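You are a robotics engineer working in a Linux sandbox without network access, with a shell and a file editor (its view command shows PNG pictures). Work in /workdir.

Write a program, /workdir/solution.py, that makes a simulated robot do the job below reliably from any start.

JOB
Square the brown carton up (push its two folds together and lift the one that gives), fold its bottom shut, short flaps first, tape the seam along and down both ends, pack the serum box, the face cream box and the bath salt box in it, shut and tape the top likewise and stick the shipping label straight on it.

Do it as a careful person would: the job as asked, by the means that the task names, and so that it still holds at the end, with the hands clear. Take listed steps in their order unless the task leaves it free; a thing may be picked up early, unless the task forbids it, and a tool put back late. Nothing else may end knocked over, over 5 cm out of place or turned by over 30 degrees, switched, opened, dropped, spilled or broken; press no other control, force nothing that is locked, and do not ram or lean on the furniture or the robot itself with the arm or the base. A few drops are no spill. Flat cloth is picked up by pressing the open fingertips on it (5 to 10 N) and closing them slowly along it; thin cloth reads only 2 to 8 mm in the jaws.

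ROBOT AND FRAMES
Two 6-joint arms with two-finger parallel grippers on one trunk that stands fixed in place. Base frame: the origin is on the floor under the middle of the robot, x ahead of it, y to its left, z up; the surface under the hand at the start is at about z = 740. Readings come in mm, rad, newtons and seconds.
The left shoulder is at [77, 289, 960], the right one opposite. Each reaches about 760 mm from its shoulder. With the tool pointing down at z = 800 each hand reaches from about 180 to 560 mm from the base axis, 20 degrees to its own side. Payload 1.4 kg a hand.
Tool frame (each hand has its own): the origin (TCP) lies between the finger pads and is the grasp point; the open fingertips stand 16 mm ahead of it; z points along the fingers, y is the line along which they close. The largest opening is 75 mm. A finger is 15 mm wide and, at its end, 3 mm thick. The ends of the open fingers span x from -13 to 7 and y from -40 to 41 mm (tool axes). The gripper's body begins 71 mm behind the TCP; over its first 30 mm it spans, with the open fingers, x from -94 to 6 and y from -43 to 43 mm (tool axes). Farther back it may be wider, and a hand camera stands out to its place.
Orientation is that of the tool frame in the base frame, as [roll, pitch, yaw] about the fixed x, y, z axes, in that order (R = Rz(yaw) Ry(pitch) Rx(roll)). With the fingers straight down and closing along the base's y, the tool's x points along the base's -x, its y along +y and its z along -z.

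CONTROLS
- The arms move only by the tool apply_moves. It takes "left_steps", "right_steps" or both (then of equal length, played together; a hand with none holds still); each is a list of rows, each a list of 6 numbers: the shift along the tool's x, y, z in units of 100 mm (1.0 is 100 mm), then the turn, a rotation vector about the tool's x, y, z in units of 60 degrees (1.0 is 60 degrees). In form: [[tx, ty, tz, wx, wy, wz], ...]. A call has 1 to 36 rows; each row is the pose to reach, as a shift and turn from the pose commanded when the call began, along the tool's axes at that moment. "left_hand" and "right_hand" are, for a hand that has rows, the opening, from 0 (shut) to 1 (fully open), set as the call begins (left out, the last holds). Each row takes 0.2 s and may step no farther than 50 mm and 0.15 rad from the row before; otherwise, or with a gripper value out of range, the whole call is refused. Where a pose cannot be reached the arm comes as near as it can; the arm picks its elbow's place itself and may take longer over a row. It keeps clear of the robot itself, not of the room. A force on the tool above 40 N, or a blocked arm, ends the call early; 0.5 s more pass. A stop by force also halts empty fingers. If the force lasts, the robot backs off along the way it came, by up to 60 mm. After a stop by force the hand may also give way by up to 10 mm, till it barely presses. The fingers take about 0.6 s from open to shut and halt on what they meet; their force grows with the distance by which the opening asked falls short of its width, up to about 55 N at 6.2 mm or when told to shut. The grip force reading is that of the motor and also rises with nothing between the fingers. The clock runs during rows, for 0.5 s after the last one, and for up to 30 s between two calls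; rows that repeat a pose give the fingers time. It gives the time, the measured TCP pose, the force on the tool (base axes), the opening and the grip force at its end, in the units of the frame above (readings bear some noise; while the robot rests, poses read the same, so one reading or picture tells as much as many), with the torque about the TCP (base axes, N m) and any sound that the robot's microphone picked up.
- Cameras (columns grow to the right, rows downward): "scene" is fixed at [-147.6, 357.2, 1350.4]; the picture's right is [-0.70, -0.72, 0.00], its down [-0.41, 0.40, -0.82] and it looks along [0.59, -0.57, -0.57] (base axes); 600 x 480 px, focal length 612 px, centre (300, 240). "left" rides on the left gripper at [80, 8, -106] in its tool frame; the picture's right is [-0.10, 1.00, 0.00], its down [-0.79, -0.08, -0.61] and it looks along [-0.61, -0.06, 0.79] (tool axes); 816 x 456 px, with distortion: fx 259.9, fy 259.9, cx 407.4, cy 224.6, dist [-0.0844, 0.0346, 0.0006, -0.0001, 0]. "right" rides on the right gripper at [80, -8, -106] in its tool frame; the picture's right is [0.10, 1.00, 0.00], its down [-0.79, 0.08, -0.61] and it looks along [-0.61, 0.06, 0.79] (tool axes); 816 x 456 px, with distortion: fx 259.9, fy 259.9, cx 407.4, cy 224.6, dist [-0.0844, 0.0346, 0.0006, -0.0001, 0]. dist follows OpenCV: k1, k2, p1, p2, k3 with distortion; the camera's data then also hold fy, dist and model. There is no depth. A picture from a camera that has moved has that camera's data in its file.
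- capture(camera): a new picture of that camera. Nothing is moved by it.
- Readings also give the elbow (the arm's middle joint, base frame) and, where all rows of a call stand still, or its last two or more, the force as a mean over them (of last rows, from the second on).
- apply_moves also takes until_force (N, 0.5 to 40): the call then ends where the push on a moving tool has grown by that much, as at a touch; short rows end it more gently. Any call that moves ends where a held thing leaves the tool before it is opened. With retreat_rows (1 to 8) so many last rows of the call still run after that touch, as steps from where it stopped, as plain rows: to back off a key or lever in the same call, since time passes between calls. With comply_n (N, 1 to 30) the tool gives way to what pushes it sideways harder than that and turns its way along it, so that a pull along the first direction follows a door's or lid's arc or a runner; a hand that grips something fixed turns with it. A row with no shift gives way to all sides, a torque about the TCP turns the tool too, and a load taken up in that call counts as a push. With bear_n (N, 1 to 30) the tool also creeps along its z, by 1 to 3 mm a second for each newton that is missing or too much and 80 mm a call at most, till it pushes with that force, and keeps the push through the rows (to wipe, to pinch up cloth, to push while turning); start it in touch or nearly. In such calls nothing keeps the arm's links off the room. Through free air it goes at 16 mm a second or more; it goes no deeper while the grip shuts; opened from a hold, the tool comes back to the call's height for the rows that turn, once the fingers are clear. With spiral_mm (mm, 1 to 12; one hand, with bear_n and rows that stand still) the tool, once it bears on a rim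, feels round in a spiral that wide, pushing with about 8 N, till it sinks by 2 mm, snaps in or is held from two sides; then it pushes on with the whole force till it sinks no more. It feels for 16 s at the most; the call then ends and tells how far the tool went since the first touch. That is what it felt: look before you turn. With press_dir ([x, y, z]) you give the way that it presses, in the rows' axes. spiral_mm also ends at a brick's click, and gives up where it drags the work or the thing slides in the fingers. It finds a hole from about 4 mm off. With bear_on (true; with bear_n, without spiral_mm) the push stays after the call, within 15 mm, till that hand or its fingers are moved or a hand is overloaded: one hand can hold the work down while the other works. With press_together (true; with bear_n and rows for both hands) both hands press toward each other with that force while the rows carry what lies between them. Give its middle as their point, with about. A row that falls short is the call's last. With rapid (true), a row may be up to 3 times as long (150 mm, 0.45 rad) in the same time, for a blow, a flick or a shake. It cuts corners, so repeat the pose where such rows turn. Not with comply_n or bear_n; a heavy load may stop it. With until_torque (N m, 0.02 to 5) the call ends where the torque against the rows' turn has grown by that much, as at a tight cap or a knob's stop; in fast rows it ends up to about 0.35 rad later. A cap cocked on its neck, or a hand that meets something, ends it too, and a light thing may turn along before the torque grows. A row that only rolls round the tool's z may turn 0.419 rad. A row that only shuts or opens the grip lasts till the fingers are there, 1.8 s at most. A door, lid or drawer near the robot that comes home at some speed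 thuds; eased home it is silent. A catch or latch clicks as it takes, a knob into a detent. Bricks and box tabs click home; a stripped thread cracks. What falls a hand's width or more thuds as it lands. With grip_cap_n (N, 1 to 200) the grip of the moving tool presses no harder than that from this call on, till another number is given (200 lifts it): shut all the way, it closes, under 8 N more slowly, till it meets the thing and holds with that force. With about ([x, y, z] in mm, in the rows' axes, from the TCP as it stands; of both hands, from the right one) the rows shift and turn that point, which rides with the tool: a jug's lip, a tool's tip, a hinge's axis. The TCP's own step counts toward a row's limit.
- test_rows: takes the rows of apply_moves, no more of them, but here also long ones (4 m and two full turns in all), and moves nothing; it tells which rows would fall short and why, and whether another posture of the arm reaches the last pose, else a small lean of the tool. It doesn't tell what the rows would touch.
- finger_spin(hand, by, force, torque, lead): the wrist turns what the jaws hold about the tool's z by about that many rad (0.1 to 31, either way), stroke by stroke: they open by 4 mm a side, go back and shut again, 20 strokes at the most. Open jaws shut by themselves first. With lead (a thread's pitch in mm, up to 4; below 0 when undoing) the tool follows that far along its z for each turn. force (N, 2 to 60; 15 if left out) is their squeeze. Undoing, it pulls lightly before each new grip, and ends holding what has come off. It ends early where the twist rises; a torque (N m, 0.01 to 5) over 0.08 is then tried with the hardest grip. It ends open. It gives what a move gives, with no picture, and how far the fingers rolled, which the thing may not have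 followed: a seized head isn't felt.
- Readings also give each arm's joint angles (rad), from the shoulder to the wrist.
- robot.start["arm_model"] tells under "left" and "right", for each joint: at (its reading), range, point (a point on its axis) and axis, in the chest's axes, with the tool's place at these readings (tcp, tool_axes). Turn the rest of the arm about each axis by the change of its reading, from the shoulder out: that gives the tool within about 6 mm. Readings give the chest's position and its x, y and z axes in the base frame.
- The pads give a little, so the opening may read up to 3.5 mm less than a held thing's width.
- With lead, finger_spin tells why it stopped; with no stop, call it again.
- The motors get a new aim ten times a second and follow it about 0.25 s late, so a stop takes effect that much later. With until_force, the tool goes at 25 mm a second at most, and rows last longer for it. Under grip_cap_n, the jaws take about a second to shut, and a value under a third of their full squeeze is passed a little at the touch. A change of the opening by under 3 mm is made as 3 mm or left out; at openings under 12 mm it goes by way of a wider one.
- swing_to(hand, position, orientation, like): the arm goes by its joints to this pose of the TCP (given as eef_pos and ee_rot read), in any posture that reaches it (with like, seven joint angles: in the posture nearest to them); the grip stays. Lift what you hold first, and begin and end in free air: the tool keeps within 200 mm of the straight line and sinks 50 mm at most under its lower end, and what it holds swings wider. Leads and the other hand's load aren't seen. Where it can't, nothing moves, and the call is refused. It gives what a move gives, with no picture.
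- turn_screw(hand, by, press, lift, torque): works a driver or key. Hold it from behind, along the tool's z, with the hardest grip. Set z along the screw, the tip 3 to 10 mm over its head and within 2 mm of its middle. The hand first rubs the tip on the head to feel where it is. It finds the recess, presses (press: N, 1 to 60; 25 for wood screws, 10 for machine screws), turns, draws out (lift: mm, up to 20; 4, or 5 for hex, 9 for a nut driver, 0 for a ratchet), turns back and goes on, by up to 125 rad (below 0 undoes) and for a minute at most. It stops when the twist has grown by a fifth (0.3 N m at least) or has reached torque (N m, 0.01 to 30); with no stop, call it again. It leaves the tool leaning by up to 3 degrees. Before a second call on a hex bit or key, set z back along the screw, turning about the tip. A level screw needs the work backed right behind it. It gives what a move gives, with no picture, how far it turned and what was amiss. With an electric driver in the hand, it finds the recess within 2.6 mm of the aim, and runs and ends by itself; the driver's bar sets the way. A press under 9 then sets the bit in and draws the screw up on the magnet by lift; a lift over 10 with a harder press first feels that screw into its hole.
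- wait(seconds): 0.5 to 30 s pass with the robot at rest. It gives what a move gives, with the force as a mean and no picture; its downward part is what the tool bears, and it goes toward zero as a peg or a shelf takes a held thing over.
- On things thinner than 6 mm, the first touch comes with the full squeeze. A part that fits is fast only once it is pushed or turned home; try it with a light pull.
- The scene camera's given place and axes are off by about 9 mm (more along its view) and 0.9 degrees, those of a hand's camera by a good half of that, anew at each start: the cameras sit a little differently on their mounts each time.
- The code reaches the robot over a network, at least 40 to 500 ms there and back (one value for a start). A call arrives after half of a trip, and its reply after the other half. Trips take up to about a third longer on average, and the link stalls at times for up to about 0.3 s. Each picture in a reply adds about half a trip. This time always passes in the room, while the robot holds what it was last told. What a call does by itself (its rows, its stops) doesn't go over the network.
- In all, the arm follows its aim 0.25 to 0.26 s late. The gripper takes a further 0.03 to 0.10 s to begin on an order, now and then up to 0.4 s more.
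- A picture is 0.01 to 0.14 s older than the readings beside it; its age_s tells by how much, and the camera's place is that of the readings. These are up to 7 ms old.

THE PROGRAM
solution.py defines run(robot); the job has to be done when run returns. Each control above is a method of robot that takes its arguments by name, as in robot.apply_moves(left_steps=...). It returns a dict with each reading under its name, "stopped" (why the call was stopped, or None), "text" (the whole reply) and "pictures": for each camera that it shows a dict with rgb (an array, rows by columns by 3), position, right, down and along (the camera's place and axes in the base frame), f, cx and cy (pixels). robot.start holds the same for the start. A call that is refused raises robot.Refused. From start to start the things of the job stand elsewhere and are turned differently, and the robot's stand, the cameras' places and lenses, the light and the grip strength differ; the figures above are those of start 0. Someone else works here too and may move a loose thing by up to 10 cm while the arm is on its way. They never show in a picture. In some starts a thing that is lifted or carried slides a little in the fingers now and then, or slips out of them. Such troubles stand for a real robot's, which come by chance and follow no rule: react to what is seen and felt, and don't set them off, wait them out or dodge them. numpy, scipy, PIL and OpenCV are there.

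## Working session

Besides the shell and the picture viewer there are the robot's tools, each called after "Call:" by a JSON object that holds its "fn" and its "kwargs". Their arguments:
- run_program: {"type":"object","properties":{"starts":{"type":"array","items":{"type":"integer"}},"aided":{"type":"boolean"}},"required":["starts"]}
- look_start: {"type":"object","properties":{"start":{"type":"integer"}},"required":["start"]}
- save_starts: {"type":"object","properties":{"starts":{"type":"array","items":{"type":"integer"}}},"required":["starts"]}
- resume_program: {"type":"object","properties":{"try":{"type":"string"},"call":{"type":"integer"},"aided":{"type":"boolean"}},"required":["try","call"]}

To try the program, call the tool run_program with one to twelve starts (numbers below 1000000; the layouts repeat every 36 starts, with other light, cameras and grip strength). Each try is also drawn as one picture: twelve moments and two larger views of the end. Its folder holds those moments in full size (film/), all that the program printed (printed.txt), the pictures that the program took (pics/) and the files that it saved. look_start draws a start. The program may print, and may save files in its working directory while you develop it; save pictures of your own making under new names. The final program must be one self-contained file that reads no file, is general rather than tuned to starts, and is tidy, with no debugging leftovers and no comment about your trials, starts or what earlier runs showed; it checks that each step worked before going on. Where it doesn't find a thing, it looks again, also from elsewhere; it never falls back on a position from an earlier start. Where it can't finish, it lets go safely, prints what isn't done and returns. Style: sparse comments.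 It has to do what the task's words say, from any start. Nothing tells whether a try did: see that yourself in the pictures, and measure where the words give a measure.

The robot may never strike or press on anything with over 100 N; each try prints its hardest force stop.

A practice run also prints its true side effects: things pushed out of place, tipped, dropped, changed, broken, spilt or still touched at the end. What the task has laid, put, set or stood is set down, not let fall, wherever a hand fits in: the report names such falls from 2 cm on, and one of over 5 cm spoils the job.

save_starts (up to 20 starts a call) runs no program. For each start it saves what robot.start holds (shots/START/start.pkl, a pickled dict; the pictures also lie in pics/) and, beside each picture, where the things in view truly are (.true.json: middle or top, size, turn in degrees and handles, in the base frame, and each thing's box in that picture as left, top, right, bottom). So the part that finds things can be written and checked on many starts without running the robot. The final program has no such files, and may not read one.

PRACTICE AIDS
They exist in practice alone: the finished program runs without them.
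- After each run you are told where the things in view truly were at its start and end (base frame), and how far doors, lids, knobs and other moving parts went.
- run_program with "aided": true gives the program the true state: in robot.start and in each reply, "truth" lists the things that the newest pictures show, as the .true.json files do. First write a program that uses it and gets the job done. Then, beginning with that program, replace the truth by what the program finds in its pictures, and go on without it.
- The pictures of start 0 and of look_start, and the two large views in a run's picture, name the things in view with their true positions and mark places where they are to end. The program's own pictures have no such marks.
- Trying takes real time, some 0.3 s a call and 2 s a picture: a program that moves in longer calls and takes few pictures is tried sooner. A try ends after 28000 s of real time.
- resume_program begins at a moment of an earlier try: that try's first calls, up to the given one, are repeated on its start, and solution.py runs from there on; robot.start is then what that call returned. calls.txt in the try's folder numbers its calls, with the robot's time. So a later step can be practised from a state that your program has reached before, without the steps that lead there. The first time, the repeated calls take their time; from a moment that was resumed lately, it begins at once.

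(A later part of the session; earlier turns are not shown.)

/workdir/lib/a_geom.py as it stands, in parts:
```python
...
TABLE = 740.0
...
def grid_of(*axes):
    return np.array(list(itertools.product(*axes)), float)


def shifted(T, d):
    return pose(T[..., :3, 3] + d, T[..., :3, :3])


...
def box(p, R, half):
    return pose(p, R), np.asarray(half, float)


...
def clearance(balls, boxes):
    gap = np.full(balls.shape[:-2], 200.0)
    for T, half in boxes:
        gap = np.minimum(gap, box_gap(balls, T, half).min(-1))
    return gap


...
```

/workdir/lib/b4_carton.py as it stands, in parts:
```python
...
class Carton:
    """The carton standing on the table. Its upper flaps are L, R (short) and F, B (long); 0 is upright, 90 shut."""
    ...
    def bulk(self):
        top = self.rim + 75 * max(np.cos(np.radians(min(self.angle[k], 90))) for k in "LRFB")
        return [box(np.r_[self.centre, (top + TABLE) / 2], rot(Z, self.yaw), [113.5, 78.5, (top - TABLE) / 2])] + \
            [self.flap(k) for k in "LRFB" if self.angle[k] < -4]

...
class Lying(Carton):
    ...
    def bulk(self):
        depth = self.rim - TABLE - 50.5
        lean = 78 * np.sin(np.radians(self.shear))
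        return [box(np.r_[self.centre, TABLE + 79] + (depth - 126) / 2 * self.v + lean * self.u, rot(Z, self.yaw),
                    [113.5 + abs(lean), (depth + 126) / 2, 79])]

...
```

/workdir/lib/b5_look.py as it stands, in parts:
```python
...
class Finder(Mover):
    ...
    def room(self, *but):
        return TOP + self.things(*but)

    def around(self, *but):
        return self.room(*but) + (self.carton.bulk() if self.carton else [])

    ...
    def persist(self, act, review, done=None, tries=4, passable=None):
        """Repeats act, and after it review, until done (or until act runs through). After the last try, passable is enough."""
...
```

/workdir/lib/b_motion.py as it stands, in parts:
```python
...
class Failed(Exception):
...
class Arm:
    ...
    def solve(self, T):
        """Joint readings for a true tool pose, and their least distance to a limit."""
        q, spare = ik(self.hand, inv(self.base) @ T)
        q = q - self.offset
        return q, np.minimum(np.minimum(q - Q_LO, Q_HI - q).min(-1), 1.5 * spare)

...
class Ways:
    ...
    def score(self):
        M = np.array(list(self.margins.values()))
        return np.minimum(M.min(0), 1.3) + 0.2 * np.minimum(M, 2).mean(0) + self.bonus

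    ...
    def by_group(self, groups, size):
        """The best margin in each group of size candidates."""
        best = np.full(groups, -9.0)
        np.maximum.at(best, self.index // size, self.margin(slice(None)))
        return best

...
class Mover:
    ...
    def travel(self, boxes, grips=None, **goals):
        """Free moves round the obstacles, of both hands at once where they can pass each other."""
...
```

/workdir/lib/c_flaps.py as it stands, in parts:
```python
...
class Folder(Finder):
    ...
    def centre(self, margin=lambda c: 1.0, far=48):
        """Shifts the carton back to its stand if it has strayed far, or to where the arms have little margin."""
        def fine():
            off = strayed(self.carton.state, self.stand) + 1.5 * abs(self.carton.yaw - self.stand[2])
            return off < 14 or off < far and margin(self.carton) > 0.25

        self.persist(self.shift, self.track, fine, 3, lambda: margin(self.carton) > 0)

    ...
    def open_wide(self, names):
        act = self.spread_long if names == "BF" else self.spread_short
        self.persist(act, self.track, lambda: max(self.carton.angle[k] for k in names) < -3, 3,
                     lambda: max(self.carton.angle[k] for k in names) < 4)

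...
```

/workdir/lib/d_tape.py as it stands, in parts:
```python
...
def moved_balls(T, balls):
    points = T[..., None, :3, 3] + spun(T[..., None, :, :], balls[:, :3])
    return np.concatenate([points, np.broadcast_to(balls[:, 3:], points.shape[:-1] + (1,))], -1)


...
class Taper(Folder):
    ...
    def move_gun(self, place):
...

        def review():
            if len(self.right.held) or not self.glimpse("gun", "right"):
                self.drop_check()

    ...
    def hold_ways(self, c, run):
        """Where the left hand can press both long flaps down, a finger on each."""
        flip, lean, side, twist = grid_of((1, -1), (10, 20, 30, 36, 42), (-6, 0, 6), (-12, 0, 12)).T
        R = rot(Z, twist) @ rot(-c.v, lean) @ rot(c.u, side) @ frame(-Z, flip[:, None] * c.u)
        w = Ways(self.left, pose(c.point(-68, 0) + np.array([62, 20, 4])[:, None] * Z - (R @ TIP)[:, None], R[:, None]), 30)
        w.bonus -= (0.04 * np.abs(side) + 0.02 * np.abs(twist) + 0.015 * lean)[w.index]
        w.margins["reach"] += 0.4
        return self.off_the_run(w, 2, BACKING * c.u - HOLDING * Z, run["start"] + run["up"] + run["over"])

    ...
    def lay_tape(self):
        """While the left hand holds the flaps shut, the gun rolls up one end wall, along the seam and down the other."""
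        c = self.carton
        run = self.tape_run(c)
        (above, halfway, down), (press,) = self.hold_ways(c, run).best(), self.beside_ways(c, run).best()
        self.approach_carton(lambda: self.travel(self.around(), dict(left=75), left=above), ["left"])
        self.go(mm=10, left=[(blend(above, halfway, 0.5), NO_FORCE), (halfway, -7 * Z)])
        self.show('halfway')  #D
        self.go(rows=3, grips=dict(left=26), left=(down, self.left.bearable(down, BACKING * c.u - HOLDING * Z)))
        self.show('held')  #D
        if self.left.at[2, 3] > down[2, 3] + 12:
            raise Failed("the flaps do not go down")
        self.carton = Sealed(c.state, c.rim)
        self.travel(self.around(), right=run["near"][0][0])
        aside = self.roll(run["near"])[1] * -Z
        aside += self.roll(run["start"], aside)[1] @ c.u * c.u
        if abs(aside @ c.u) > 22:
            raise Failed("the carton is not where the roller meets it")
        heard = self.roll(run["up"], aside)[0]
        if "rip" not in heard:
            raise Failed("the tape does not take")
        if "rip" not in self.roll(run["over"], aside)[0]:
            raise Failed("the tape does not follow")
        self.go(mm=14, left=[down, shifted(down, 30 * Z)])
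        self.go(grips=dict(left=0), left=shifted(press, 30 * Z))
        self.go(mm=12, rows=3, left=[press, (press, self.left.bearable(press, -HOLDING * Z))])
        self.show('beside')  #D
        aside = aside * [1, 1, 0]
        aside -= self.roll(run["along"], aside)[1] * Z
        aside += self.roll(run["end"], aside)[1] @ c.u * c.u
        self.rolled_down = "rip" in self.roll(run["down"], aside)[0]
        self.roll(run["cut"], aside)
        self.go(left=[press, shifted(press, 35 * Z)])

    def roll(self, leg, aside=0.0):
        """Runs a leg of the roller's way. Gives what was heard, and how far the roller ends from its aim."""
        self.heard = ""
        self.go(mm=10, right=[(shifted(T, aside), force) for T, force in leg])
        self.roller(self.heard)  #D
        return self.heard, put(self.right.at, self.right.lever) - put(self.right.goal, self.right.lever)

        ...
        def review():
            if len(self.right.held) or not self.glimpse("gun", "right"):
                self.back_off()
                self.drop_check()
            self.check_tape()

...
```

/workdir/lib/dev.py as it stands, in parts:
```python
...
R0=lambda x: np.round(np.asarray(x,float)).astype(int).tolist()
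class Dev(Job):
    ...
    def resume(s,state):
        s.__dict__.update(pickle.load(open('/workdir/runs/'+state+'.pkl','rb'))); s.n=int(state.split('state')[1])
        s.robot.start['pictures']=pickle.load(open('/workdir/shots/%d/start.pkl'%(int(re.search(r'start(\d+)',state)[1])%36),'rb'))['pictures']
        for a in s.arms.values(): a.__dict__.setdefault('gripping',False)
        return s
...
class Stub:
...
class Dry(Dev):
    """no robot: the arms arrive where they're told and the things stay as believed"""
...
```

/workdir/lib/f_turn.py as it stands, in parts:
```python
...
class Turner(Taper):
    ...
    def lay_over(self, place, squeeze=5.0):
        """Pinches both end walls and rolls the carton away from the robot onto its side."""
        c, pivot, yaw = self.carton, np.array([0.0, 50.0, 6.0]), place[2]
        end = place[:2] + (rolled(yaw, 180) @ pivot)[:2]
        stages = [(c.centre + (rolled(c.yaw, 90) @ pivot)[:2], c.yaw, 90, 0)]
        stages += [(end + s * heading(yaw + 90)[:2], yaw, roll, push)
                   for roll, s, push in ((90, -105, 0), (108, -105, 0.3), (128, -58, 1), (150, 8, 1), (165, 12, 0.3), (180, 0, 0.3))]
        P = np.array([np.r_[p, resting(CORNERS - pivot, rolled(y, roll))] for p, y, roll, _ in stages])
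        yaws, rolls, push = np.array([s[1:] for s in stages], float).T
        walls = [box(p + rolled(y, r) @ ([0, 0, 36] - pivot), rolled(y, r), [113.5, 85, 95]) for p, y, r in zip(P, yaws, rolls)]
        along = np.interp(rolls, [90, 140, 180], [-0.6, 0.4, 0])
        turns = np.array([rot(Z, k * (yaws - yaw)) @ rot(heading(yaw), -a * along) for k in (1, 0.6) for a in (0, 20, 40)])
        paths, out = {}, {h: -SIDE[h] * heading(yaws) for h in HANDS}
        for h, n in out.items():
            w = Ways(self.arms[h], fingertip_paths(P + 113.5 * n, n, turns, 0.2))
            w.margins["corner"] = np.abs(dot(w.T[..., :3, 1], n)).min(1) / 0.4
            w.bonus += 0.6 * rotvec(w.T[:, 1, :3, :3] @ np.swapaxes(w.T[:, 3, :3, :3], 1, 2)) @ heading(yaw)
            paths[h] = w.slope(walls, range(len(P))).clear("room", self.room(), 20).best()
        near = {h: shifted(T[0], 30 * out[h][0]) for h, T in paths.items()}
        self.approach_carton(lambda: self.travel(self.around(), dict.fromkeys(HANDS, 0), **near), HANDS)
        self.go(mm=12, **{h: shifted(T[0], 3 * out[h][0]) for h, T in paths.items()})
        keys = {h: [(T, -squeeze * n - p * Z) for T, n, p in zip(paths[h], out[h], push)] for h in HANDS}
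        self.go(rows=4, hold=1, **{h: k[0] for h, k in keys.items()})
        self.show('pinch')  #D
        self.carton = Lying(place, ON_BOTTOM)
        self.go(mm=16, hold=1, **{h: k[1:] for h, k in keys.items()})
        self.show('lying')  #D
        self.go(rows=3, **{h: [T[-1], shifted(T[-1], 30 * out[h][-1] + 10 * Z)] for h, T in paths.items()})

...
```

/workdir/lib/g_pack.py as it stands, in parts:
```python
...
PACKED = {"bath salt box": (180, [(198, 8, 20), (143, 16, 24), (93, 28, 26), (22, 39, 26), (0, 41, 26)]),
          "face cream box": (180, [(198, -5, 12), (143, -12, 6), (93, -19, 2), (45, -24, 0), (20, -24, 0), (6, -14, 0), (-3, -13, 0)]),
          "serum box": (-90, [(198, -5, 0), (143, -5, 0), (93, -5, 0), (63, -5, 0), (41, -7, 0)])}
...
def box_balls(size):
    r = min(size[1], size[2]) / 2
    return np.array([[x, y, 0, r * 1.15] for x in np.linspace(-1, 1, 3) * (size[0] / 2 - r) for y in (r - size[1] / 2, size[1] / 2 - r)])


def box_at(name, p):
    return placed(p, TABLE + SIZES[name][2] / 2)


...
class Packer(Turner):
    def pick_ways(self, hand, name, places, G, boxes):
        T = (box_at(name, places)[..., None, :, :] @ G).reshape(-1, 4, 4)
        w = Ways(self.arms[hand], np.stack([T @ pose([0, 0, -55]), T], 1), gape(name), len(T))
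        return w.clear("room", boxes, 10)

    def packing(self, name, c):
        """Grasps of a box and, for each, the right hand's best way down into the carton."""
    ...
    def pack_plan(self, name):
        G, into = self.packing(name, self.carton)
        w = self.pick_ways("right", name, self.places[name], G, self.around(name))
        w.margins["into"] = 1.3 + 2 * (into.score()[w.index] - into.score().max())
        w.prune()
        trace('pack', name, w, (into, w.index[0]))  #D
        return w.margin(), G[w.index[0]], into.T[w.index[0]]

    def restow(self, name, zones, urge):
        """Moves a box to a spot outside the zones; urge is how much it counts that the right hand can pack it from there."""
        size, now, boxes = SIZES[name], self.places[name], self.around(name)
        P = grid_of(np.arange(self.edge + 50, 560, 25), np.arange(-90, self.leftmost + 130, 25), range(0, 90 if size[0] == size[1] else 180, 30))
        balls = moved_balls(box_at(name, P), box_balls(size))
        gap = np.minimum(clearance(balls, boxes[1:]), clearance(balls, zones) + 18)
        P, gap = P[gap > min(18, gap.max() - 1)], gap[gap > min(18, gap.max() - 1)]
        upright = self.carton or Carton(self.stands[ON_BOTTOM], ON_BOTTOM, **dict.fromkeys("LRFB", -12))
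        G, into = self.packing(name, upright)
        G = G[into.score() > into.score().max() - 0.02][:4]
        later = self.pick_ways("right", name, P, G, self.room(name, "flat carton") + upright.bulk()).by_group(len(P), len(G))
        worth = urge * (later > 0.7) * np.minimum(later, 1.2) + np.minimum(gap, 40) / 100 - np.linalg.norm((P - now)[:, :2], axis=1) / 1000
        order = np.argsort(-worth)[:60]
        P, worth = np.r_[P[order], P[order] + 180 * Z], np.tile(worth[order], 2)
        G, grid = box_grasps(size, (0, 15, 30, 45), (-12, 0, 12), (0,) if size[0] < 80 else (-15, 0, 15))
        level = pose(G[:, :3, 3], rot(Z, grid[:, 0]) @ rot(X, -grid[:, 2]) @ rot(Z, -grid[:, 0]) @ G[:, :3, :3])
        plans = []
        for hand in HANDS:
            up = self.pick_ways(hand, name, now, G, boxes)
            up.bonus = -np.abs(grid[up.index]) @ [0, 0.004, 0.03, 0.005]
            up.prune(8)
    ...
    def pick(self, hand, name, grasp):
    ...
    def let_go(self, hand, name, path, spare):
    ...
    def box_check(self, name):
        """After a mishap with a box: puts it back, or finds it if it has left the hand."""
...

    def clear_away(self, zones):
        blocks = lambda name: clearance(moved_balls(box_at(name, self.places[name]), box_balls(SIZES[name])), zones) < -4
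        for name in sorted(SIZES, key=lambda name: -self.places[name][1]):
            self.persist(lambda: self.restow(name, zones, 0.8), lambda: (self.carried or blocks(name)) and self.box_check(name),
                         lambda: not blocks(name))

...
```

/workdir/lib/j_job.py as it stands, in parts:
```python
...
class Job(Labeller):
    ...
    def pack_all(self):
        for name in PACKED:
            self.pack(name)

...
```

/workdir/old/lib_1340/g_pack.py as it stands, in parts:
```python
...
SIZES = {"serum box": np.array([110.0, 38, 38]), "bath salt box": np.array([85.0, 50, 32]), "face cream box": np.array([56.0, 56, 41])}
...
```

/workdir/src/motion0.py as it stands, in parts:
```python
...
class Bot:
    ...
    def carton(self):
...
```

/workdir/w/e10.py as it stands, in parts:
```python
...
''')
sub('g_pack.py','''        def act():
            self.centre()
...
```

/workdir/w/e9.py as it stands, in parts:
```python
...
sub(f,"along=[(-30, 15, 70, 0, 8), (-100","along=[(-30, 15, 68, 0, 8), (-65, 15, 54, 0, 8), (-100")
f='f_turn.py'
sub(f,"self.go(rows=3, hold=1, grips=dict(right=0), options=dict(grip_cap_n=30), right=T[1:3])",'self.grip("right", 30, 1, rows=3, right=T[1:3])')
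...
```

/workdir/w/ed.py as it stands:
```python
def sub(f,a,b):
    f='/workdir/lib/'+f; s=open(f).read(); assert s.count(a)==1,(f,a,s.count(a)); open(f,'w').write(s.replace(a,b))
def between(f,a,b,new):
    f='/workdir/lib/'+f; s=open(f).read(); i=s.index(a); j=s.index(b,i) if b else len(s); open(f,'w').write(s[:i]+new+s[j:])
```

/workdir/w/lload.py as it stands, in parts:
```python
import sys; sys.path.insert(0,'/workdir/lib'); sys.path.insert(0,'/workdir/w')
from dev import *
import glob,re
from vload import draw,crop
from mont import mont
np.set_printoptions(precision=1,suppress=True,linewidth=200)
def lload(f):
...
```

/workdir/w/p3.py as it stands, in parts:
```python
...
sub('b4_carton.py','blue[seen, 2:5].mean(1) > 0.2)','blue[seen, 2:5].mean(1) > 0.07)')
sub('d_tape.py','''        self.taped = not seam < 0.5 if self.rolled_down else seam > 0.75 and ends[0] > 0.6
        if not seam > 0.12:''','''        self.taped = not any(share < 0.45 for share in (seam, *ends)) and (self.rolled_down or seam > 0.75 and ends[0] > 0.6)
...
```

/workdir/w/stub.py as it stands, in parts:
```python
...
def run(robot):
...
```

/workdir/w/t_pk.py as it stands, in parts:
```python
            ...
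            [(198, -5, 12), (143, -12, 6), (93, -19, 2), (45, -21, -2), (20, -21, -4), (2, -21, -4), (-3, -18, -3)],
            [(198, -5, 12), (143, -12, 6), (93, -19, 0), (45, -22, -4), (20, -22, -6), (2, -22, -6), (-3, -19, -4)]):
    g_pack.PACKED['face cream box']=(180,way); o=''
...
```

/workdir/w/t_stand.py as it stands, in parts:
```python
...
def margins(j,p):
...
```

```bash
cd /workdir/w; cat > e1.py <<'EOF'
from ed import *
sub('g_pack.py','[(198, -5, 12), (143, -12, 6), (93, -19, 2), (45, -24, 0), (20, -24, 0), (6, -14, 0), (-3, -13, 0)]','[(198, -5, 12), (143, -12, 6), (93, -19, 0), (45, -22, -4), (20, -22, -6), (2, -22, -6), (-3, -19, -4)]')
between('g_pack.py','    def restow(self','        order = np.argsort(-worth)','''    def spots(self, name, zones, *but):
        """Free places for a box outside the zones, their gaps, and how well the right hand can pack it from there."""
        size = SIZES[name]
        P = grid_of(np.arange(self.edge + 40, 560, 25), np.arange(-90, self.leftmost + 130, 25), range(0, 90 if size[0] == size[1] else 180, 30))
        balls = moved_balls(box_at(name, P), box_balls(size))
        gap = np.minimum(clearance(balls, self.around(name, *but)[1:]), clearance(balls, zones) + 18)
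        P, gap = P[gap > min(18, gap.max() - 1)], gap[gap > min(18, gap.max() - 1)]
        upright = self.carton or Carton(self.stands[ON_BOTTOM], ON_BOTTOM, **dict.fromkeys("LRFB", -12))
        G, into = self.packing(name, upright)
        G = G[into.score() > into.score().max() - 0.15][:10]
        return P, gap, self.pick_ways("right", name, P, G, self.room(name, "flat carton", *but) + upright.bulk()).by_group(len(P), len(G))

    def restow(self, name, zones, urge):
        """Moves a box to a spot outside the zones; urge is how much it counts that the right hand can pack it from there."""
        size, now, boxes = SIZES[name], self.places[name], self.around(name)
        P, gap, later = self.spots(name, zones)
        worth = urge * (later > 0.7) * np.minimum(later, 1.2) + np.minimum(gap, 40) / 100 - np.linalg.norm((P - now)[:, :2], axis=1) / 1000
''')
between('g_pack.py','    def clear_away(self','        def review():\n            self.box_check(name)','''    def clear_away(self, zones, *but):
        blocks = lambda name: clearance(moved_balls(box_at(name, self.places[name]), box_balls(SIZES[name])), zones) < -4
        for name in sorted(SIZES.keys() & self.places.keys() - {*but}, key=lambda name: -self.places[name][1]):
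            self.persist(lambda: self.restow(name, zones, 0.8), lambda: (self.carried or blocks(name)) and self.box_check(name),
                         lambda: name in self.places and not blocks(name))

    def hand_over(self, name):
        """Brings a box to where the right hand can pack it; other boxes make room if need be."""
        if self.spots(name, [])[2].max() < 0.75:
            P, _, later = self.spots(name, [], *SIZES)
            self.clear_away([box([*P[later.argmax(), :2], TABLE], np.eye(3), [75, 75, 80])], name)
        self.restow(name, [], 3.0)

    def pack(self, name):
        def act():
            self.open_wide("BF")
            self.open_wide("LR")
            self.centre()
            if self.pack_plan(name)[0] < 0.55:
                self.hand_over(name)
            margin, grasp, path = self.pack_plan(name)
            if margin < 0:
                raise Failed(f"the hand cannot get at the {name}")
            self.pick("right", name, grasp)
            self.travel(self.around(), right=path[0])
            self.let_go("right", name, path, 9)

''')
sub('d_tape.py','''        heard = self.roll(run["up"], aside)[0]
        if "rip" not in heard:
            raise Failed("the tape does not take")
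        if "rip" not in self.roll(run["over"], aside)[0]:
            raise Failed("the tape does not follow")
''','''        if "rip" not in self.roll(run["up"], aside)[0]:
            raise Failed("the tape does not take")
        follows = "rip" in self.roll(run["over"], aside)[0]
''')
sub('d_tape.py','self.rolled_down = "rip" in self.roll(run["down"], aside)[0]','self.rolled_down = "rip" in self.roll(run["down"], aside)[0] and follows')
sub('d_tape.py','grips=dict(left=26)','grips=dict(left=36)')
sub('d_tape.py','R[:, None]), 30)','R[:, None]), 38)')
sub('f_turn.py','''            w.margins["corner"] =''','''            w.margins["near"] = w.arm.solve(shifted(w.T[:, 0], 30 * n[0]))[1] / 0.25
            w.margins["corner"] =''')
EOF
python e1.py; cat > t_rs.py <<'EOF'
from lload import *
j=Dev(Stub()).resume('094_start15/state240'); name='bath salt box'; j.places[name]=np.array([478.,243,32]); self=j
print(j.edge,j.leftmost,{k:R0(p) for k,p in j.places.items()},R0(j.carton.state))
for but in ((),tuple(SIZES)):
    t=time.time(); P,gap,later=j.spots(name,[],*but); print(time.time()-t)
    for i in np.argsort(-later)[:6]: print(R0(P[i]),round(later[i],2),round(gap[i]))
print([(R0(T[:3,3]),R0(h)) for T,h in j.clutter])
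d=Dry(Stub()).resume('094_start15/state240'); d.places[name]=np.array([478.,243,32]); d.pack_all(); print(d.places)
EOF
python t_rs.py; grep -n "clear_away" ../lib/*.py; grep -n "told\|26" ../lib/b_motion.py
```

```text
344.0 144.61324736928452 {'label': [670, -4, -4], 'serum box': [420, 50, -13], 'face cream box': [559, 145, -4], 'bath salt box': [478, 243, 32], 'gun': [410, -680, 21]} [493, -210, -45, -1, -14, -9, -15, -14]
0.03362226486206055
[384, -40, 60] 1.22 30
[409, -40, 60] 0.54 25
[384, -40, 30] 0.43 33
[384, -65, 60] 0.3 32
[384, -15, 0] 0.22 19
[409, -40, 30] -0.13 28
0.05899977684020996
[409, -15, 60] 1.3 50
[409, 60, 150] 1.3 102
[384, 10, 30] 1.3 88
[384, 10, 0] 1.3 76
[384, 10, 90] 1.3 75
[384, 10, 60] 1.3 85
[([809, 382, 740], [195, 217, 90]), ([820, 382, 740], [195, 217, 129]), ([919, -384, 740], [117, 214, 90]), ([964, -384, 740], [117, 214, 160]), ([999, -384, 740], [117, 214, 211]), ([500, -1044, 900], [800, 100, 700])]
    pack bath salt box r:reac-5.4,trun11.7,room0.7,into-0.4 r:reac1.0,trun16.2,cart-0.2
    way left l:reac2.1,trun12.7,room0.7,pick1.3
    restow bath salt box left [384.0, -40.0, 240.0]
    pack bath salt box r:reac1.8,trun13.2,room1.1,into1.2 r:reac1.4,trun16.2,cart0.4
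    way left l:reac1.7,trun16.2,othe2.1,room4.2
    way right r:reac2.0,trun16.2,othe2.3,room5.7
    pack face cream box r:reac-6.6,trun16.2,room0.1,into0.9 r:reac0.5,trun16.2,cart0.3
    way left l:reac1.8,trun12.6,room2.1,pick2.2
    restow face cream box left [384.0, -15.0, 240.0]
    pack face cream box r:reac2.2,trun12.6,room2.1,into1.3 r:reac0.9,trun16.2,cart0.4
    way left l:reac1.7,trun16.2,othe2.1,room4.2
    way right r:reac1.6,trun4.9,othe2.6,room4.7
    pack serum box r:reac2.1,trun8.4,room1.8,into1.3 r:reac1.0,trun16.2,cart1.1
    pack serum box r:reac2.1,trun8.4,room1.8,into1.3 r:reac1.0,trun16.2,cart1.1
    way left l:reac1.7,trun16.2,othe2.1,room4.2
    way right r:reac1.8,trun9.1,othe1.3,room5.2
{'label': array([670.3,  -4. ,  -4. ]), 'gun': array([ 410.2, -679.7,   20.9])}
../lib/g_pack.py:148:    def clear_away(self, zones, *but):
../lib/g_pack.py:158:            self.clear_away([box([*P[later.argmax(), :2], TABLE], np.eye(3), [75, 75, 80])], name)
../lib/h_square.py:126:        self.clear_away(zones + [zone(p, (75, 0), (193, 134)) for p in between(now, goal, 5)[1:]])
27:    """One arm: its calibration, what it was told, and what it holds."""
80:    def told(self, T, force):
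83:        return arm_balls(self.hand, np.clip(q + self.lag(q, force), Q_LO, Q_HI), hand_balls(26.0))
122:        self.margins["trunk"] = np.minimum(self.margins["trunk"], trunk_gap(self.arm.told(self.T[:, keys], force)).min(1) / 10)
```

```bash
cd /workdir; cat lib/h_square.py lib/i_label.py
```

```text
from g_pack import *


# ---------------------------------------------------------------- squaring the carton up

FLAT_BALLS = ground_balls(-110, 260, -126, 126)
RISING_ANGLES = np.array([0.0, 30, 60, 99])
# The fold's angle and the push on it, along and down. Past upright, only the push down keeps the carton from sliding.
CREASING = np.array([[80, 3.2, 1.5], [90, 2.8, 4], [99, 1.9, 7.5], [108, 1, 7], [117, 0.3, 6.5], [126, 0, 6], [136, 0, 6.5]])
OVER = np.array([14.0, 0, 56])


def backing_poses():
    """The left fingertips on the table at the near fold, in the flat carton's frame."""
    tilt, pitch, twist = grid_of((32, 40), (0, 12), (-15, 0, 15)).T
    R = rot(Z, twist) @ rot(X, pitch) @ rot(Y, -tilt) @ frame(-Z, -Y)
    return touching(np.array([[-134.0, 0, 35], [-112, 0, 0]]), Z, R[:, None]), -0.01 * (tilt + pitch + np.abs(twist))


FOLD_TURNS = grid_of((0, 12, 24, 34), (-12, 0, 12))
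AT_FOLD = (rot(Z, FOLD_TURNS[:, 1]) @ rot(X, FOLD_TURNS[:, 0]))[:, None] @ frame(-Z, -Y)


def lifting_poses(angles):
    """The shut right fingertips at the far fold as it rises."""
    a = np.radians(angles)
    tips = np.c_[112 + 150 * np.cos(a) + np.interp(angles, [0, 15], [0, 3]), 0 * a, np.maximum(150 * np.sin(a) - 2.5, 2)]
    return touching(tips, Z, np.broadcast_to(AT_FOLD, (len(AT_FOLD), len(a), 3, 3)))


def straddling_poses(angles):
    """The open right hand astride that fold, one finger behind it and one on top."""
    a, R = np.radians(angles), rot(Y, 18) @ AT_FOLD
    behind = np.c_[114 + 150 * np.cos(a) - 23 / np.tan(np.maximum(a, 1.25)), 0 * a, 150 * np.sin(a) - 19]
    outer = np.sign(R[..., :1, 1]) * R[..., 1]
    return touching(behind - 37.5 * outer, Z, np.broadcast_to(R, (len(R), len(a), 3, 3)))


def between(a, b, steps):
    """Places of the flat carton on its way from a to each of b, turning about its middle."""
    a, b = (np.r_["-1", p[..., :2] + 75 * heading(p[..., 2])[..., :2], p[..., 2:]] for p in (a, b))
    P = a + np.linspace(0, 1, steps)[:, None] * (b - a)[..., None, :]
    return P - 75 * heading(P[..., 2])


class Squarer(Packer):
    def square_ways(self, places, *but):
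        ways = []
        rising = np.concatenate([lifting_poses(RISING_ANGLES), shifted(straddling_poses(np.array([26.0, 80, 136])), np.outer([1, 0, 0], OVER))], 1)
        for arm, (local, bonus) in ((self.left, backing_poses()), (self.right, (rising, -0.01 * np.abs(FOLD_TURNS).sum(1)))):
            T = (placed(places)[..., None, None, :, :] @ local).reshape(-1, local.shape[1], 4, 4)
            w = Ways(arm, T, 0.0, len(T))
            w.bonus, w.size = bonus[w.index % len(local)], len(local)
            ways.append(w.clear("room", self.things("flat carton", *but), 20, slice(2)))
        return ways

    def flat_margins(self, P, *but):
        """How well the carton can be squared up at each of these places."""
        support = np.minimum(P[:, 0] - 85, np.minimum(P[:, 0] - 135 * heading(P[:, 2])[:, 0], P[:, 0] + 200 * heading(P[:, 2])[:, 0]) - 10)
        room = clearance(moved_balls(placed(P), ground_balls(-175, 100, -126, 126, 55)), self.things("flat carton", *but))
        return np.min([w.by_group(len(P), w.size) for w in self.square_ways(P, *but)] + [1 + (support - self.edge) / 30, room / 15], 0)

    def tip_margin(self, p, *but):
        return self.tip_ways(p, ON_FLAPS, "flat carton", *but).margin() + 0.2

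    def flat_place(self):
        """The best place for squaring the carton up and tipping it, and its margin."""
        now, best = self.places["flat carton"], np.array([480.0, -240, -82])
        for steps in (grid_of(range(-50, 51, 25), range(-125, 151, 25), range(-16, 17, 8)), grid_of(*[range(-16, 17, 8)] * 2, range(-6, 7, 3))):
            P = np.r_[[now], best + steps]
            path = moved_balls(placed(between(now, P, 5)), FLAT_BALLS)
            gaps = clearance(path, self.things(*MOVABLE))
            margin = np.minimum(self.flat_margins(P, *SIZES), 1 + np.min(gaps - np.minimum(gaps[:, :1], 20), 1) / 18)
            in_the_way = sum(clearance(path, [outline(name, self.places[name])]).min(1) < 10 for name in SIZES)
            in_the_way += sum(np.linalg.norm(P[:, :2] - 170 * heading(P[:, 2])[:, :2] - self.places[name][:2], axis=1) < 105 for name in SIZES)
            cost = 0.03 * in_the_way + np.linalg.norm((P - now) * [1, 1, 2], axis=1) / 2000 + np.abs(P[:, 2] + 75) / 400
            cost[0] -= 0.15
            short = np.argsort(cost - np.minimum(margin, 1.05))[:40]
            margin[short] = np.minimum(margin[short], [self.tip_margin(p, *SIZES) for p in P[short]])
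            i = short[np.argmin((cost - np.minimum(margin, 1.05))[short])]
            best = P[i]
        trace('flat', now, best, margin[i])  #D
        return best, margin[i]

    def drag_ways(self, hand, path, spots):
        points = [(placed(path) @ np.r_[u, v, 11, 1])[:, :3] for u, v in spots]
        w = Ways(self.arms[hand], np.concatenate([fingertip_paths(p, np.tile(Z, (len(p), 1)), facing=0.6) for p in points]))
        w.bonus -= 0.8 * w.T[:, 0, 2, 2]
        return w.clear("room", self.things("flat carton"), 20).slope([outline("flat carton", p) for p in path], range(len(path)), 0.1)

    def drag(self, goal):
        """Slides the flat carton under the fingertips: with both hands, which turns it too, or else with the right."""
        now = self.places["flat carton"]
        path = between(now, goal, 4)
        ways = [self.drag_ways("left", path, [(-75, -25), (-75, 25), (-30, 0)]), self.drag_ways("right", path, [(225, 0), (170, 0)])]
        if min(w.margin() for w in ways) > 0.35:
            paths = dict(zip(HANDS, best_pair(*ways, (0, -1))))
        else:
            path = between(now, path[-1] + 75 * (heading(goal[2]) - heading(now[2])) + (now - goal) * Z, 4)
            paths = dict(right=self.drag_ways("right", path, [(75, 0)]).best())
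        above = {"left": resting_pose("left"), **{h: shifted(T[0], 45 * Z) for h, T in paths.items()}}
        self.approach("flat carton", lambda: self.travel(self.around(), dict.fromkeys(paths, 0), **above), list(paths), 25)
        self.go(mm=12, rows=3, **{h: [T[0], (T[0], -6 * Z)] for h, T in paths.items()})
        pull = {h: 3 * unit(T[-1][:3, 3] - T[0][:3, 3] + 1e-3) for h, T in paths.items()}
        self.go(mm=14, hold=2, **{h: [(K, pull[h] - 6 * Z) for K in T[1:-1]] + [(T[-1], -6 * Z)] for h, T in paths.items()})
        self.show('dragged')  #D
        for _ in range(3):
            behind = {h: (put(T[-1], TIP) - put(self.arms[h].at, TIP)) * [1, 1, 0] for h, T in paths.items()}
            if max(map(np.linalg.norm, behind.values())) < 7:
                break
            self.go(rows=3, hold=1, **{h: (shifted(self.arms[h].goal, 0.8 * d), -6 * Z) for h, d in behind.items()})
            self.show('further')  #D
        self.places["flat carton"] = path[-1]
        self.go(rows=2, **{h: [self.arms[h].at, shifted(T[-1], 45 * Z)] for h, T in paths.items()})

    def arrange(self):
        """Takes the gun and the boxes out of the way. Gives a place for the flat carton where both hands reach its folds, and its margin."""
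        self.leftmost = max(self.places[name][1] for name in SIZES)
        self.gun_home = self.places["gun"]
        self.move_gun(self.parking())
        self.stands = {rim: self.best_stand(rim) for rim in (ON_FLAPS, ON_BOTTOM)}
        (goal, margin), now = self.flat_place(), self.places["flat carton"]
        zone = lambda p, middle, half: (placed(p) @ pose([*middle, 0]), np.array([*half, 60.0]))
        zones = [zone(goal, (-160, 0), (88, 95)), zone(goal, (50, 0), (225, 140)), zone(self.lying_place(*MOVABLE), (0, -32), (150, 130))]
        zones += [zone(p, (0, 0), (150, 115)) for p in self.stands.values()]
        self.clear_away(zones + [zone(p, (75, 0), (193, 134)) for p in between(now, goal, 5)[1:]])
        return goal, margin

    def draw_in(self, goal, margin):
        def fits(least):
            p = self.places["flat carton"]
            near = np.linalg.norm((p - goal) * [1, 1, 2]) < 9
            return min(self.flat_margins(p[None])[0], self.tip_margin(p)) > (min(least, 0.15) if near else least)

        self.persist(lambda: self.drag(goal), lambda: self.locate("flat carton"), lambda: fits(min(0.7, 0.6 * margin)), 4, lambda: fits(0))

    def crack(self, back, lifted, u):
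        """Pushes the folds together in short shoves, ever harder, until the far one gives and rises along its arc."""
        fold = pose(self.right.at[:3, 3], lifted(0)[:3, :3])
        slip = (fold[:3, 3] - lifted(0)[:3, 3]) @ u * u
        backing = lambda force: (back, force * u - (4 + force / 8) * Z)
        shove = lambda force, lift: (shifted(fold, lift * Z), (0.5 + force * lift / 370) * Z - force * u)
        width = apart(self.left.at, self.right.at)[0]
        self.go(rows=2, left=[backing(8), backing(13)], right=[shove(8, 8), shove(13, 18)])
        for peak, rows in ((30, 2), (32, 3), (34, 3)):
            steps = [(0.75 * peak, 22), *[(peak, lift) for lift in np.linspace(27, 33, rows)], (12, 38)]
            self.go(mm=20, left=[backing(force) for force, _ in steps] + [backing(7), backing(7)],
                    right=[shove(*step) for step in steps] + [(shifted(lifted(a), slip), self.raising(a, u, 7)) for a in (24, 40)])
            narrower = width - apart(self.left.at, self.right.at)[0]
            self.show(f'shove {peak} {narrower:.0f}')  #D
            if narrower > 48:
                raise Failed("the fingers slip off the fold")
            if narrower > 16:
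                return slip
            self.go(rows=3, left=backing(13), right=shove(13, 18))
        self.go(rows=2, left=[backing(5)], right=[shove(5, 0), fold])
        raise Failed("the folds do not give")

    @staticmethod
    def raising(angle, u, force):
        return -force * unit(u * (220 + 150 * np.cos(np.radians(angle))) + 150 * np.sin(np.radians(angle)) * Z)

    def square(self):
        """Pushes the two folds together, lifts the far one and takes it past upright, since the creases spring back."""
        flat = self.carton is None
        place, first = (self.places["flat carton"], 0.0) if flat else (self.carton.state[:3], 90 - self.carton.shear)
        F, u = placed(place), heading(place[2])
        left, right = self.square_ways(place[None])
        above, back = left.best()
        right.best()
        lifted, astride = (lambda angle, poses=poses: F @ poses(np.array([angle], float))[right.index[0], 0] for poses in (lifting_poses, straddling_poses))
        over = lambda: shifted(astride(max(first - 10, 12)), spun(F, OVER))
        near = dict(left=above, right=shifted(lifted(0), 24 * u + 35 * Z) if flat else over())
        go = lambda: self.travel(self.around(), dict(left=0, right=0 if flat else 75), **near)
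        self.approach("flat carton", go, HANDS, 7) if flat else self.approach_carton(go, HANDS)
        self.go(mm=14, left=shifted(back, 8 * Z - 22 * u), right=shifted(near["right"], -27 * flat * Z))
        self.go(mm=4, left=[shifted(back, -22 * u), (shifted(back, -22 * u), -4 * Z)], right=shifted(near["right"], -35 * flat * Z))
        if flat:
            self.go(rows=4, hold=1, left=(back, 4 * u - 5 * Z), right=(lifted(0), -5 * u))
            self.show('touch')  #D
            back = pose(self.left.at[:3, 3], back[:3, :3])
            F, first = shifted(F, self.crack(back, lifted, u)), 36.0
            self.carton = Lying(np.r_[F[:2, 3], place[2]], ON_FLAPS)
            del self.places["flat carton"]
            self.go(left=(back, 2 * u - 4 * Z), right=[(lifted(a), self.raising(a, u, 3)) for a in (55, 70, 85, 99)] +
                    [shifted(lifted(a), 6 * u) for a in (85, 70, 55, 42)] + [shifted(lifted(first), 25 * u), over()])
        self.go(rows=2, grips=dict(right=75), left=(back, 2 * u - 4 * Z), right=[over(), shifted(over(), -OVER[2] * Z)])
        self.show('astride')  #D
        keys = [(astride(angle), -along * u - down * Z) for angle, along, down in CREASING]
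        self.go(mm=20, right=[(astride(a), self.raising(a, u, 2.5)) for a in np.arange(max(first - 8, 14), 75, 12)] + [k for k in keys[:3]])
        self.show('99')  #D
        self.go(left=[shifted(back, 10 * Z - 10 * u), shifted(back, 70 * Z - 55 * u), shifted(back, 150 * Z - 130 * u)])
        self.go(mm=14, right=keys[3:-1])
        self.go(mm=5, hold=1, right=keys[-1])
        self.show('136')  #D
        self.call("wait", seconds=self.creasing)
        self.creasing += 8
        self.go(mm=20, right=[(T, 0.6 * force) for T, force in keys[-2:2:-1]] + [astride(97), shifted(astride(92), 20 * u + 55 * Z)])

    def track_squared(self):
        c = self.carton
        if c is None:
            return self.locate("flat carton")
        views = self.sight(corners(*c.bulk()[0], 25))
        self.carton, share, _ = self.likeliest(views, [c, *c.variants()], 80, 15)
        if share < 0.4:
            self.places["flat carton"], self.carton = c.state[:3], None
            if not self.spot("flat carton", views, 130, 30):
                self.carton = Lying(self.places.pop("flat carton"), ON_FLAPS)
                self.track()

    def square_up(self):
        def act():
            if self.carton is None:
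                self.draw_in(*plan)
            self.square()

        plan, self.creasing = self.arrange(), 9.0
        self.persist(act, self.track_squared, lambda: self.carton and self.carton.shear < 4)
        self.stand_up()
from h_square import *


# ---------------------------------------------------------------- the label

# The fingers' way as (ahead, up): off the feeder from the label's free end, and down onto the flap from the carton's middle.
PEEL = np.array([(0, 1), (-10, 21), (-40, 51), (-100, 71)], float)
LAY = np.array([(-42, 97), (-42, 60), (-52, 37), (-57, 22), (-85, 18), (-120, 42)], float)
LABEL_BESIDE = 37.0
LABEL_GRASPS = grid_of((22, 16), (-45, -30, -15, 0, 15, 30, 45), (1, -1))


class Labeller(Squarer):
    def label_poses(self, start, way, keys):
        pitch, twist, flip = LABEL_GRASPS.T
        side = np.cross(Z, way)
        R = frame(rot(side, pitch) @ way, flip[:, None] * side) @ rot(Y, twist)
        return pose(start + keys[:, :1] * way + keys[:, 1:] * Z, R[:, None])

    def peel_poses(self):
        p = self.places["label"]
        T = self.label_poses(put(placed(p), [-59, 0, 76]), heading(p[2]), PEEL)
        return np.concatenate([T[:, :1] @ pose([0, 0, -50]), T], 1)

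    def lay_label(self):
        """Peels the label off its feeder and lays it along the far flap, its hanging end first."""
        c = self.carton
        lay = self.label_poses(c.point(0, LABEL_BESIDE), c.u, LAY)
        w = Ways(self.left, np.concatenate([self.peel_poses(), lay], 1), 26)
        w.bonus = np.abs(LABEL_GRASPS[w.index]) @ [0.03, -0.008, 0]
        w.clear("room", TOP + c.bulk(), 12, slice(5)).clear("things", self.things("label"), 12, slice(5)).best()
        lay, peel = lay[w.index[0]], lambda: self.peel_poses()[w.index[0]]
        self.approach("label", lambda: self.reach("left", peel()[0], 26), ["left"], 16)
        self.go(mm=12, hold=1, left=[peel()[0], peel()[1]])
        self.grip("left", 200, 3)
        self.show('label pinched')  #D
        self.go(mm=8, left=list(peel()[2:]))
        self.left.hold(np.array([[x, 0, z, 30.0] for x in (-20, 20) for z in (50, 100)]))
        try:
            self.go(left=shifted(self.left.goal, 50 * Z))
            self.travel(self.around(), left=lay[0])
            self.go(mm=8, hold=1, left=list(lay[1:4]))
            self.show('label down')  #D
        finally:
            self.left.release()
        self.go(grips=dict(left=14), hold=2)
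        self.go(mm=8, left=list(lay[4:]))

    def find_label(self):
        """The label's place on the carton, if it lies there."""
        c, shape = self.carton, label_shape(ON_BOTTOM - TABLE + 2, 0.0)
        views = self.sight(corners(*c.bulk()[0], 0), rise=70)
        plain = [v.filtered("plain") for v in views]
        p, score = search(plain, shape, np.r_[c.point(0, LABEL_BESIDE)[:2], c.yaw], 70, 45, 1)[0]
        p, share, _ = fit(plain, shape.model, p, shape.spread)
        trace('label on carton', (p[:2] - c.centre) @ np.c_[c.u, c.v][:2], p[2] - c.yaw, share, score)  #D
        self.label_place = p if share > 0.3 and score > 0.5 else None

    def press_label(self):
        points = put(placed(self.label_place, ON_BOTTOM + 2), [[x, 0, 0] for x in (42, 0, -42)])
        ways = [Ways(arm, fingertip_paths(points, np.tile(Z, (3, 1)), facing=0.7)) for arm in self.arms.values()]
        for w in ways:
            w.bonus = -w.T[:, 0, 2, 2]
            w.slope([self.carton.bulk()[0]] * 3, range(3)).clear("room", self.room(), 25)
        w = max(ways, key=lambda w: w.score()[0])
        hand, keys = w.arm.hand, w.best()
        self.reach(hand, shifted(keys[0], 30 * Z), 0)
        for T in keys:
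            self.go(mm=12, rows=2, **{hand: [shifted(T, 18 * Z), T, (T, -7 * Z), (T, -7 * Z), T, shifted(T, 18 * Z)]})

    def label(self):
        def review():
            self.find_label()
            if self.label_place is None:
                self.locate("label")

        self.label_place = None
        self.persist(self.lay_label, review, lambda: self.label_place is not None, 3)
        self.persist(self.press_label, self.find_label)
```

```bash
cd /workdir; cat w/dryall.sh; cat w/build.py; cat w/stub.py; time bash w/dryall.sh 0 4 6 23 2>&1 | tail -30
```

```text
cd /workdir; for k in ${@:-0 1 3 4 6 9 11 17 22 23 30 32}; do python lib/dev.py $k; done > w/dryA.txt 2>&1; grep -E "layout|RETRY|failed|CURVE|flat | stand |views|Error" w/dryA.txt | cut -c1-120 | tr '\n' ' ' | sed 's/######## /\n/g; s/, /,/g; s/  */ /g; s/\.0//g'; echo
"""lib/*.py -> one file (default /workdir/final.py)"""
import re,sys,ast
order='a_geom b_motion b2_cam b3_find b4_carton b5_look c_flaps d_tape f_turn g_pack h_square i_label j_job'.split()
out='"""Squares up, folds, tapes, packs and labels a shipping carton with two arms and their hand cameras."""\n'
for f in order:
    L=[l for l in open(f'/workdir/lib/{f}.py').read().split('\n') if not l.endswith('#D') and not re.match(r'from \w+ import \*',l)]
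    out+='\n'.join(L).strip('\n')+'\n\n\n'
out=out.rstrip('\n')+'\n'
out=re.sub(r'\n{4,}','\n\n\n',out)
ast.parse(out)
open(sys.argv[1] if len(sys.argv)>1 else '/workdir/final.py','w').write(out)
print(out.count('\n'),'lines', len(out),'chars')
import sys; sys.path.insert(0,'/workdir/lib')
from dev import *
def run(robot):
    Dev(robot).logged()

layout 0 stand 917 [452,-210,-48] 0.9 2 stand 843 [490,-232,-45] 1 1.2 flat [471,-199,-131] [463,-224,-74] 1.3 views 78 calls 251 t 736.8 
layout 4 stand 917 [452,-254,-45] 0.4 0.4 stand 843 [452,-276,-52] 0.5 0.5 flat [407,-317,-90] [414,-340,-77] 1 views 78 calls 250 t 730.5 
layout 6 stand 917 [452,-232,-48] 0.6 0.6 stand 843 [476,-254,-45] 0.7 0.8 flat [420,-288,-68] [430,-299,-79] 1 views 77 calls 241 t 711.9 
layout 23 stand 917 [452,-232,-48] 0.9 1.1 stand 843 [476,-232,-45] 0.8 0.9 flat [335,-254,-57] [414,-299,-74] 1.1 views 78 calls 250 t 730.7 
real	2m11.775s
user	2m10.034s
sys	0m2.404s
```

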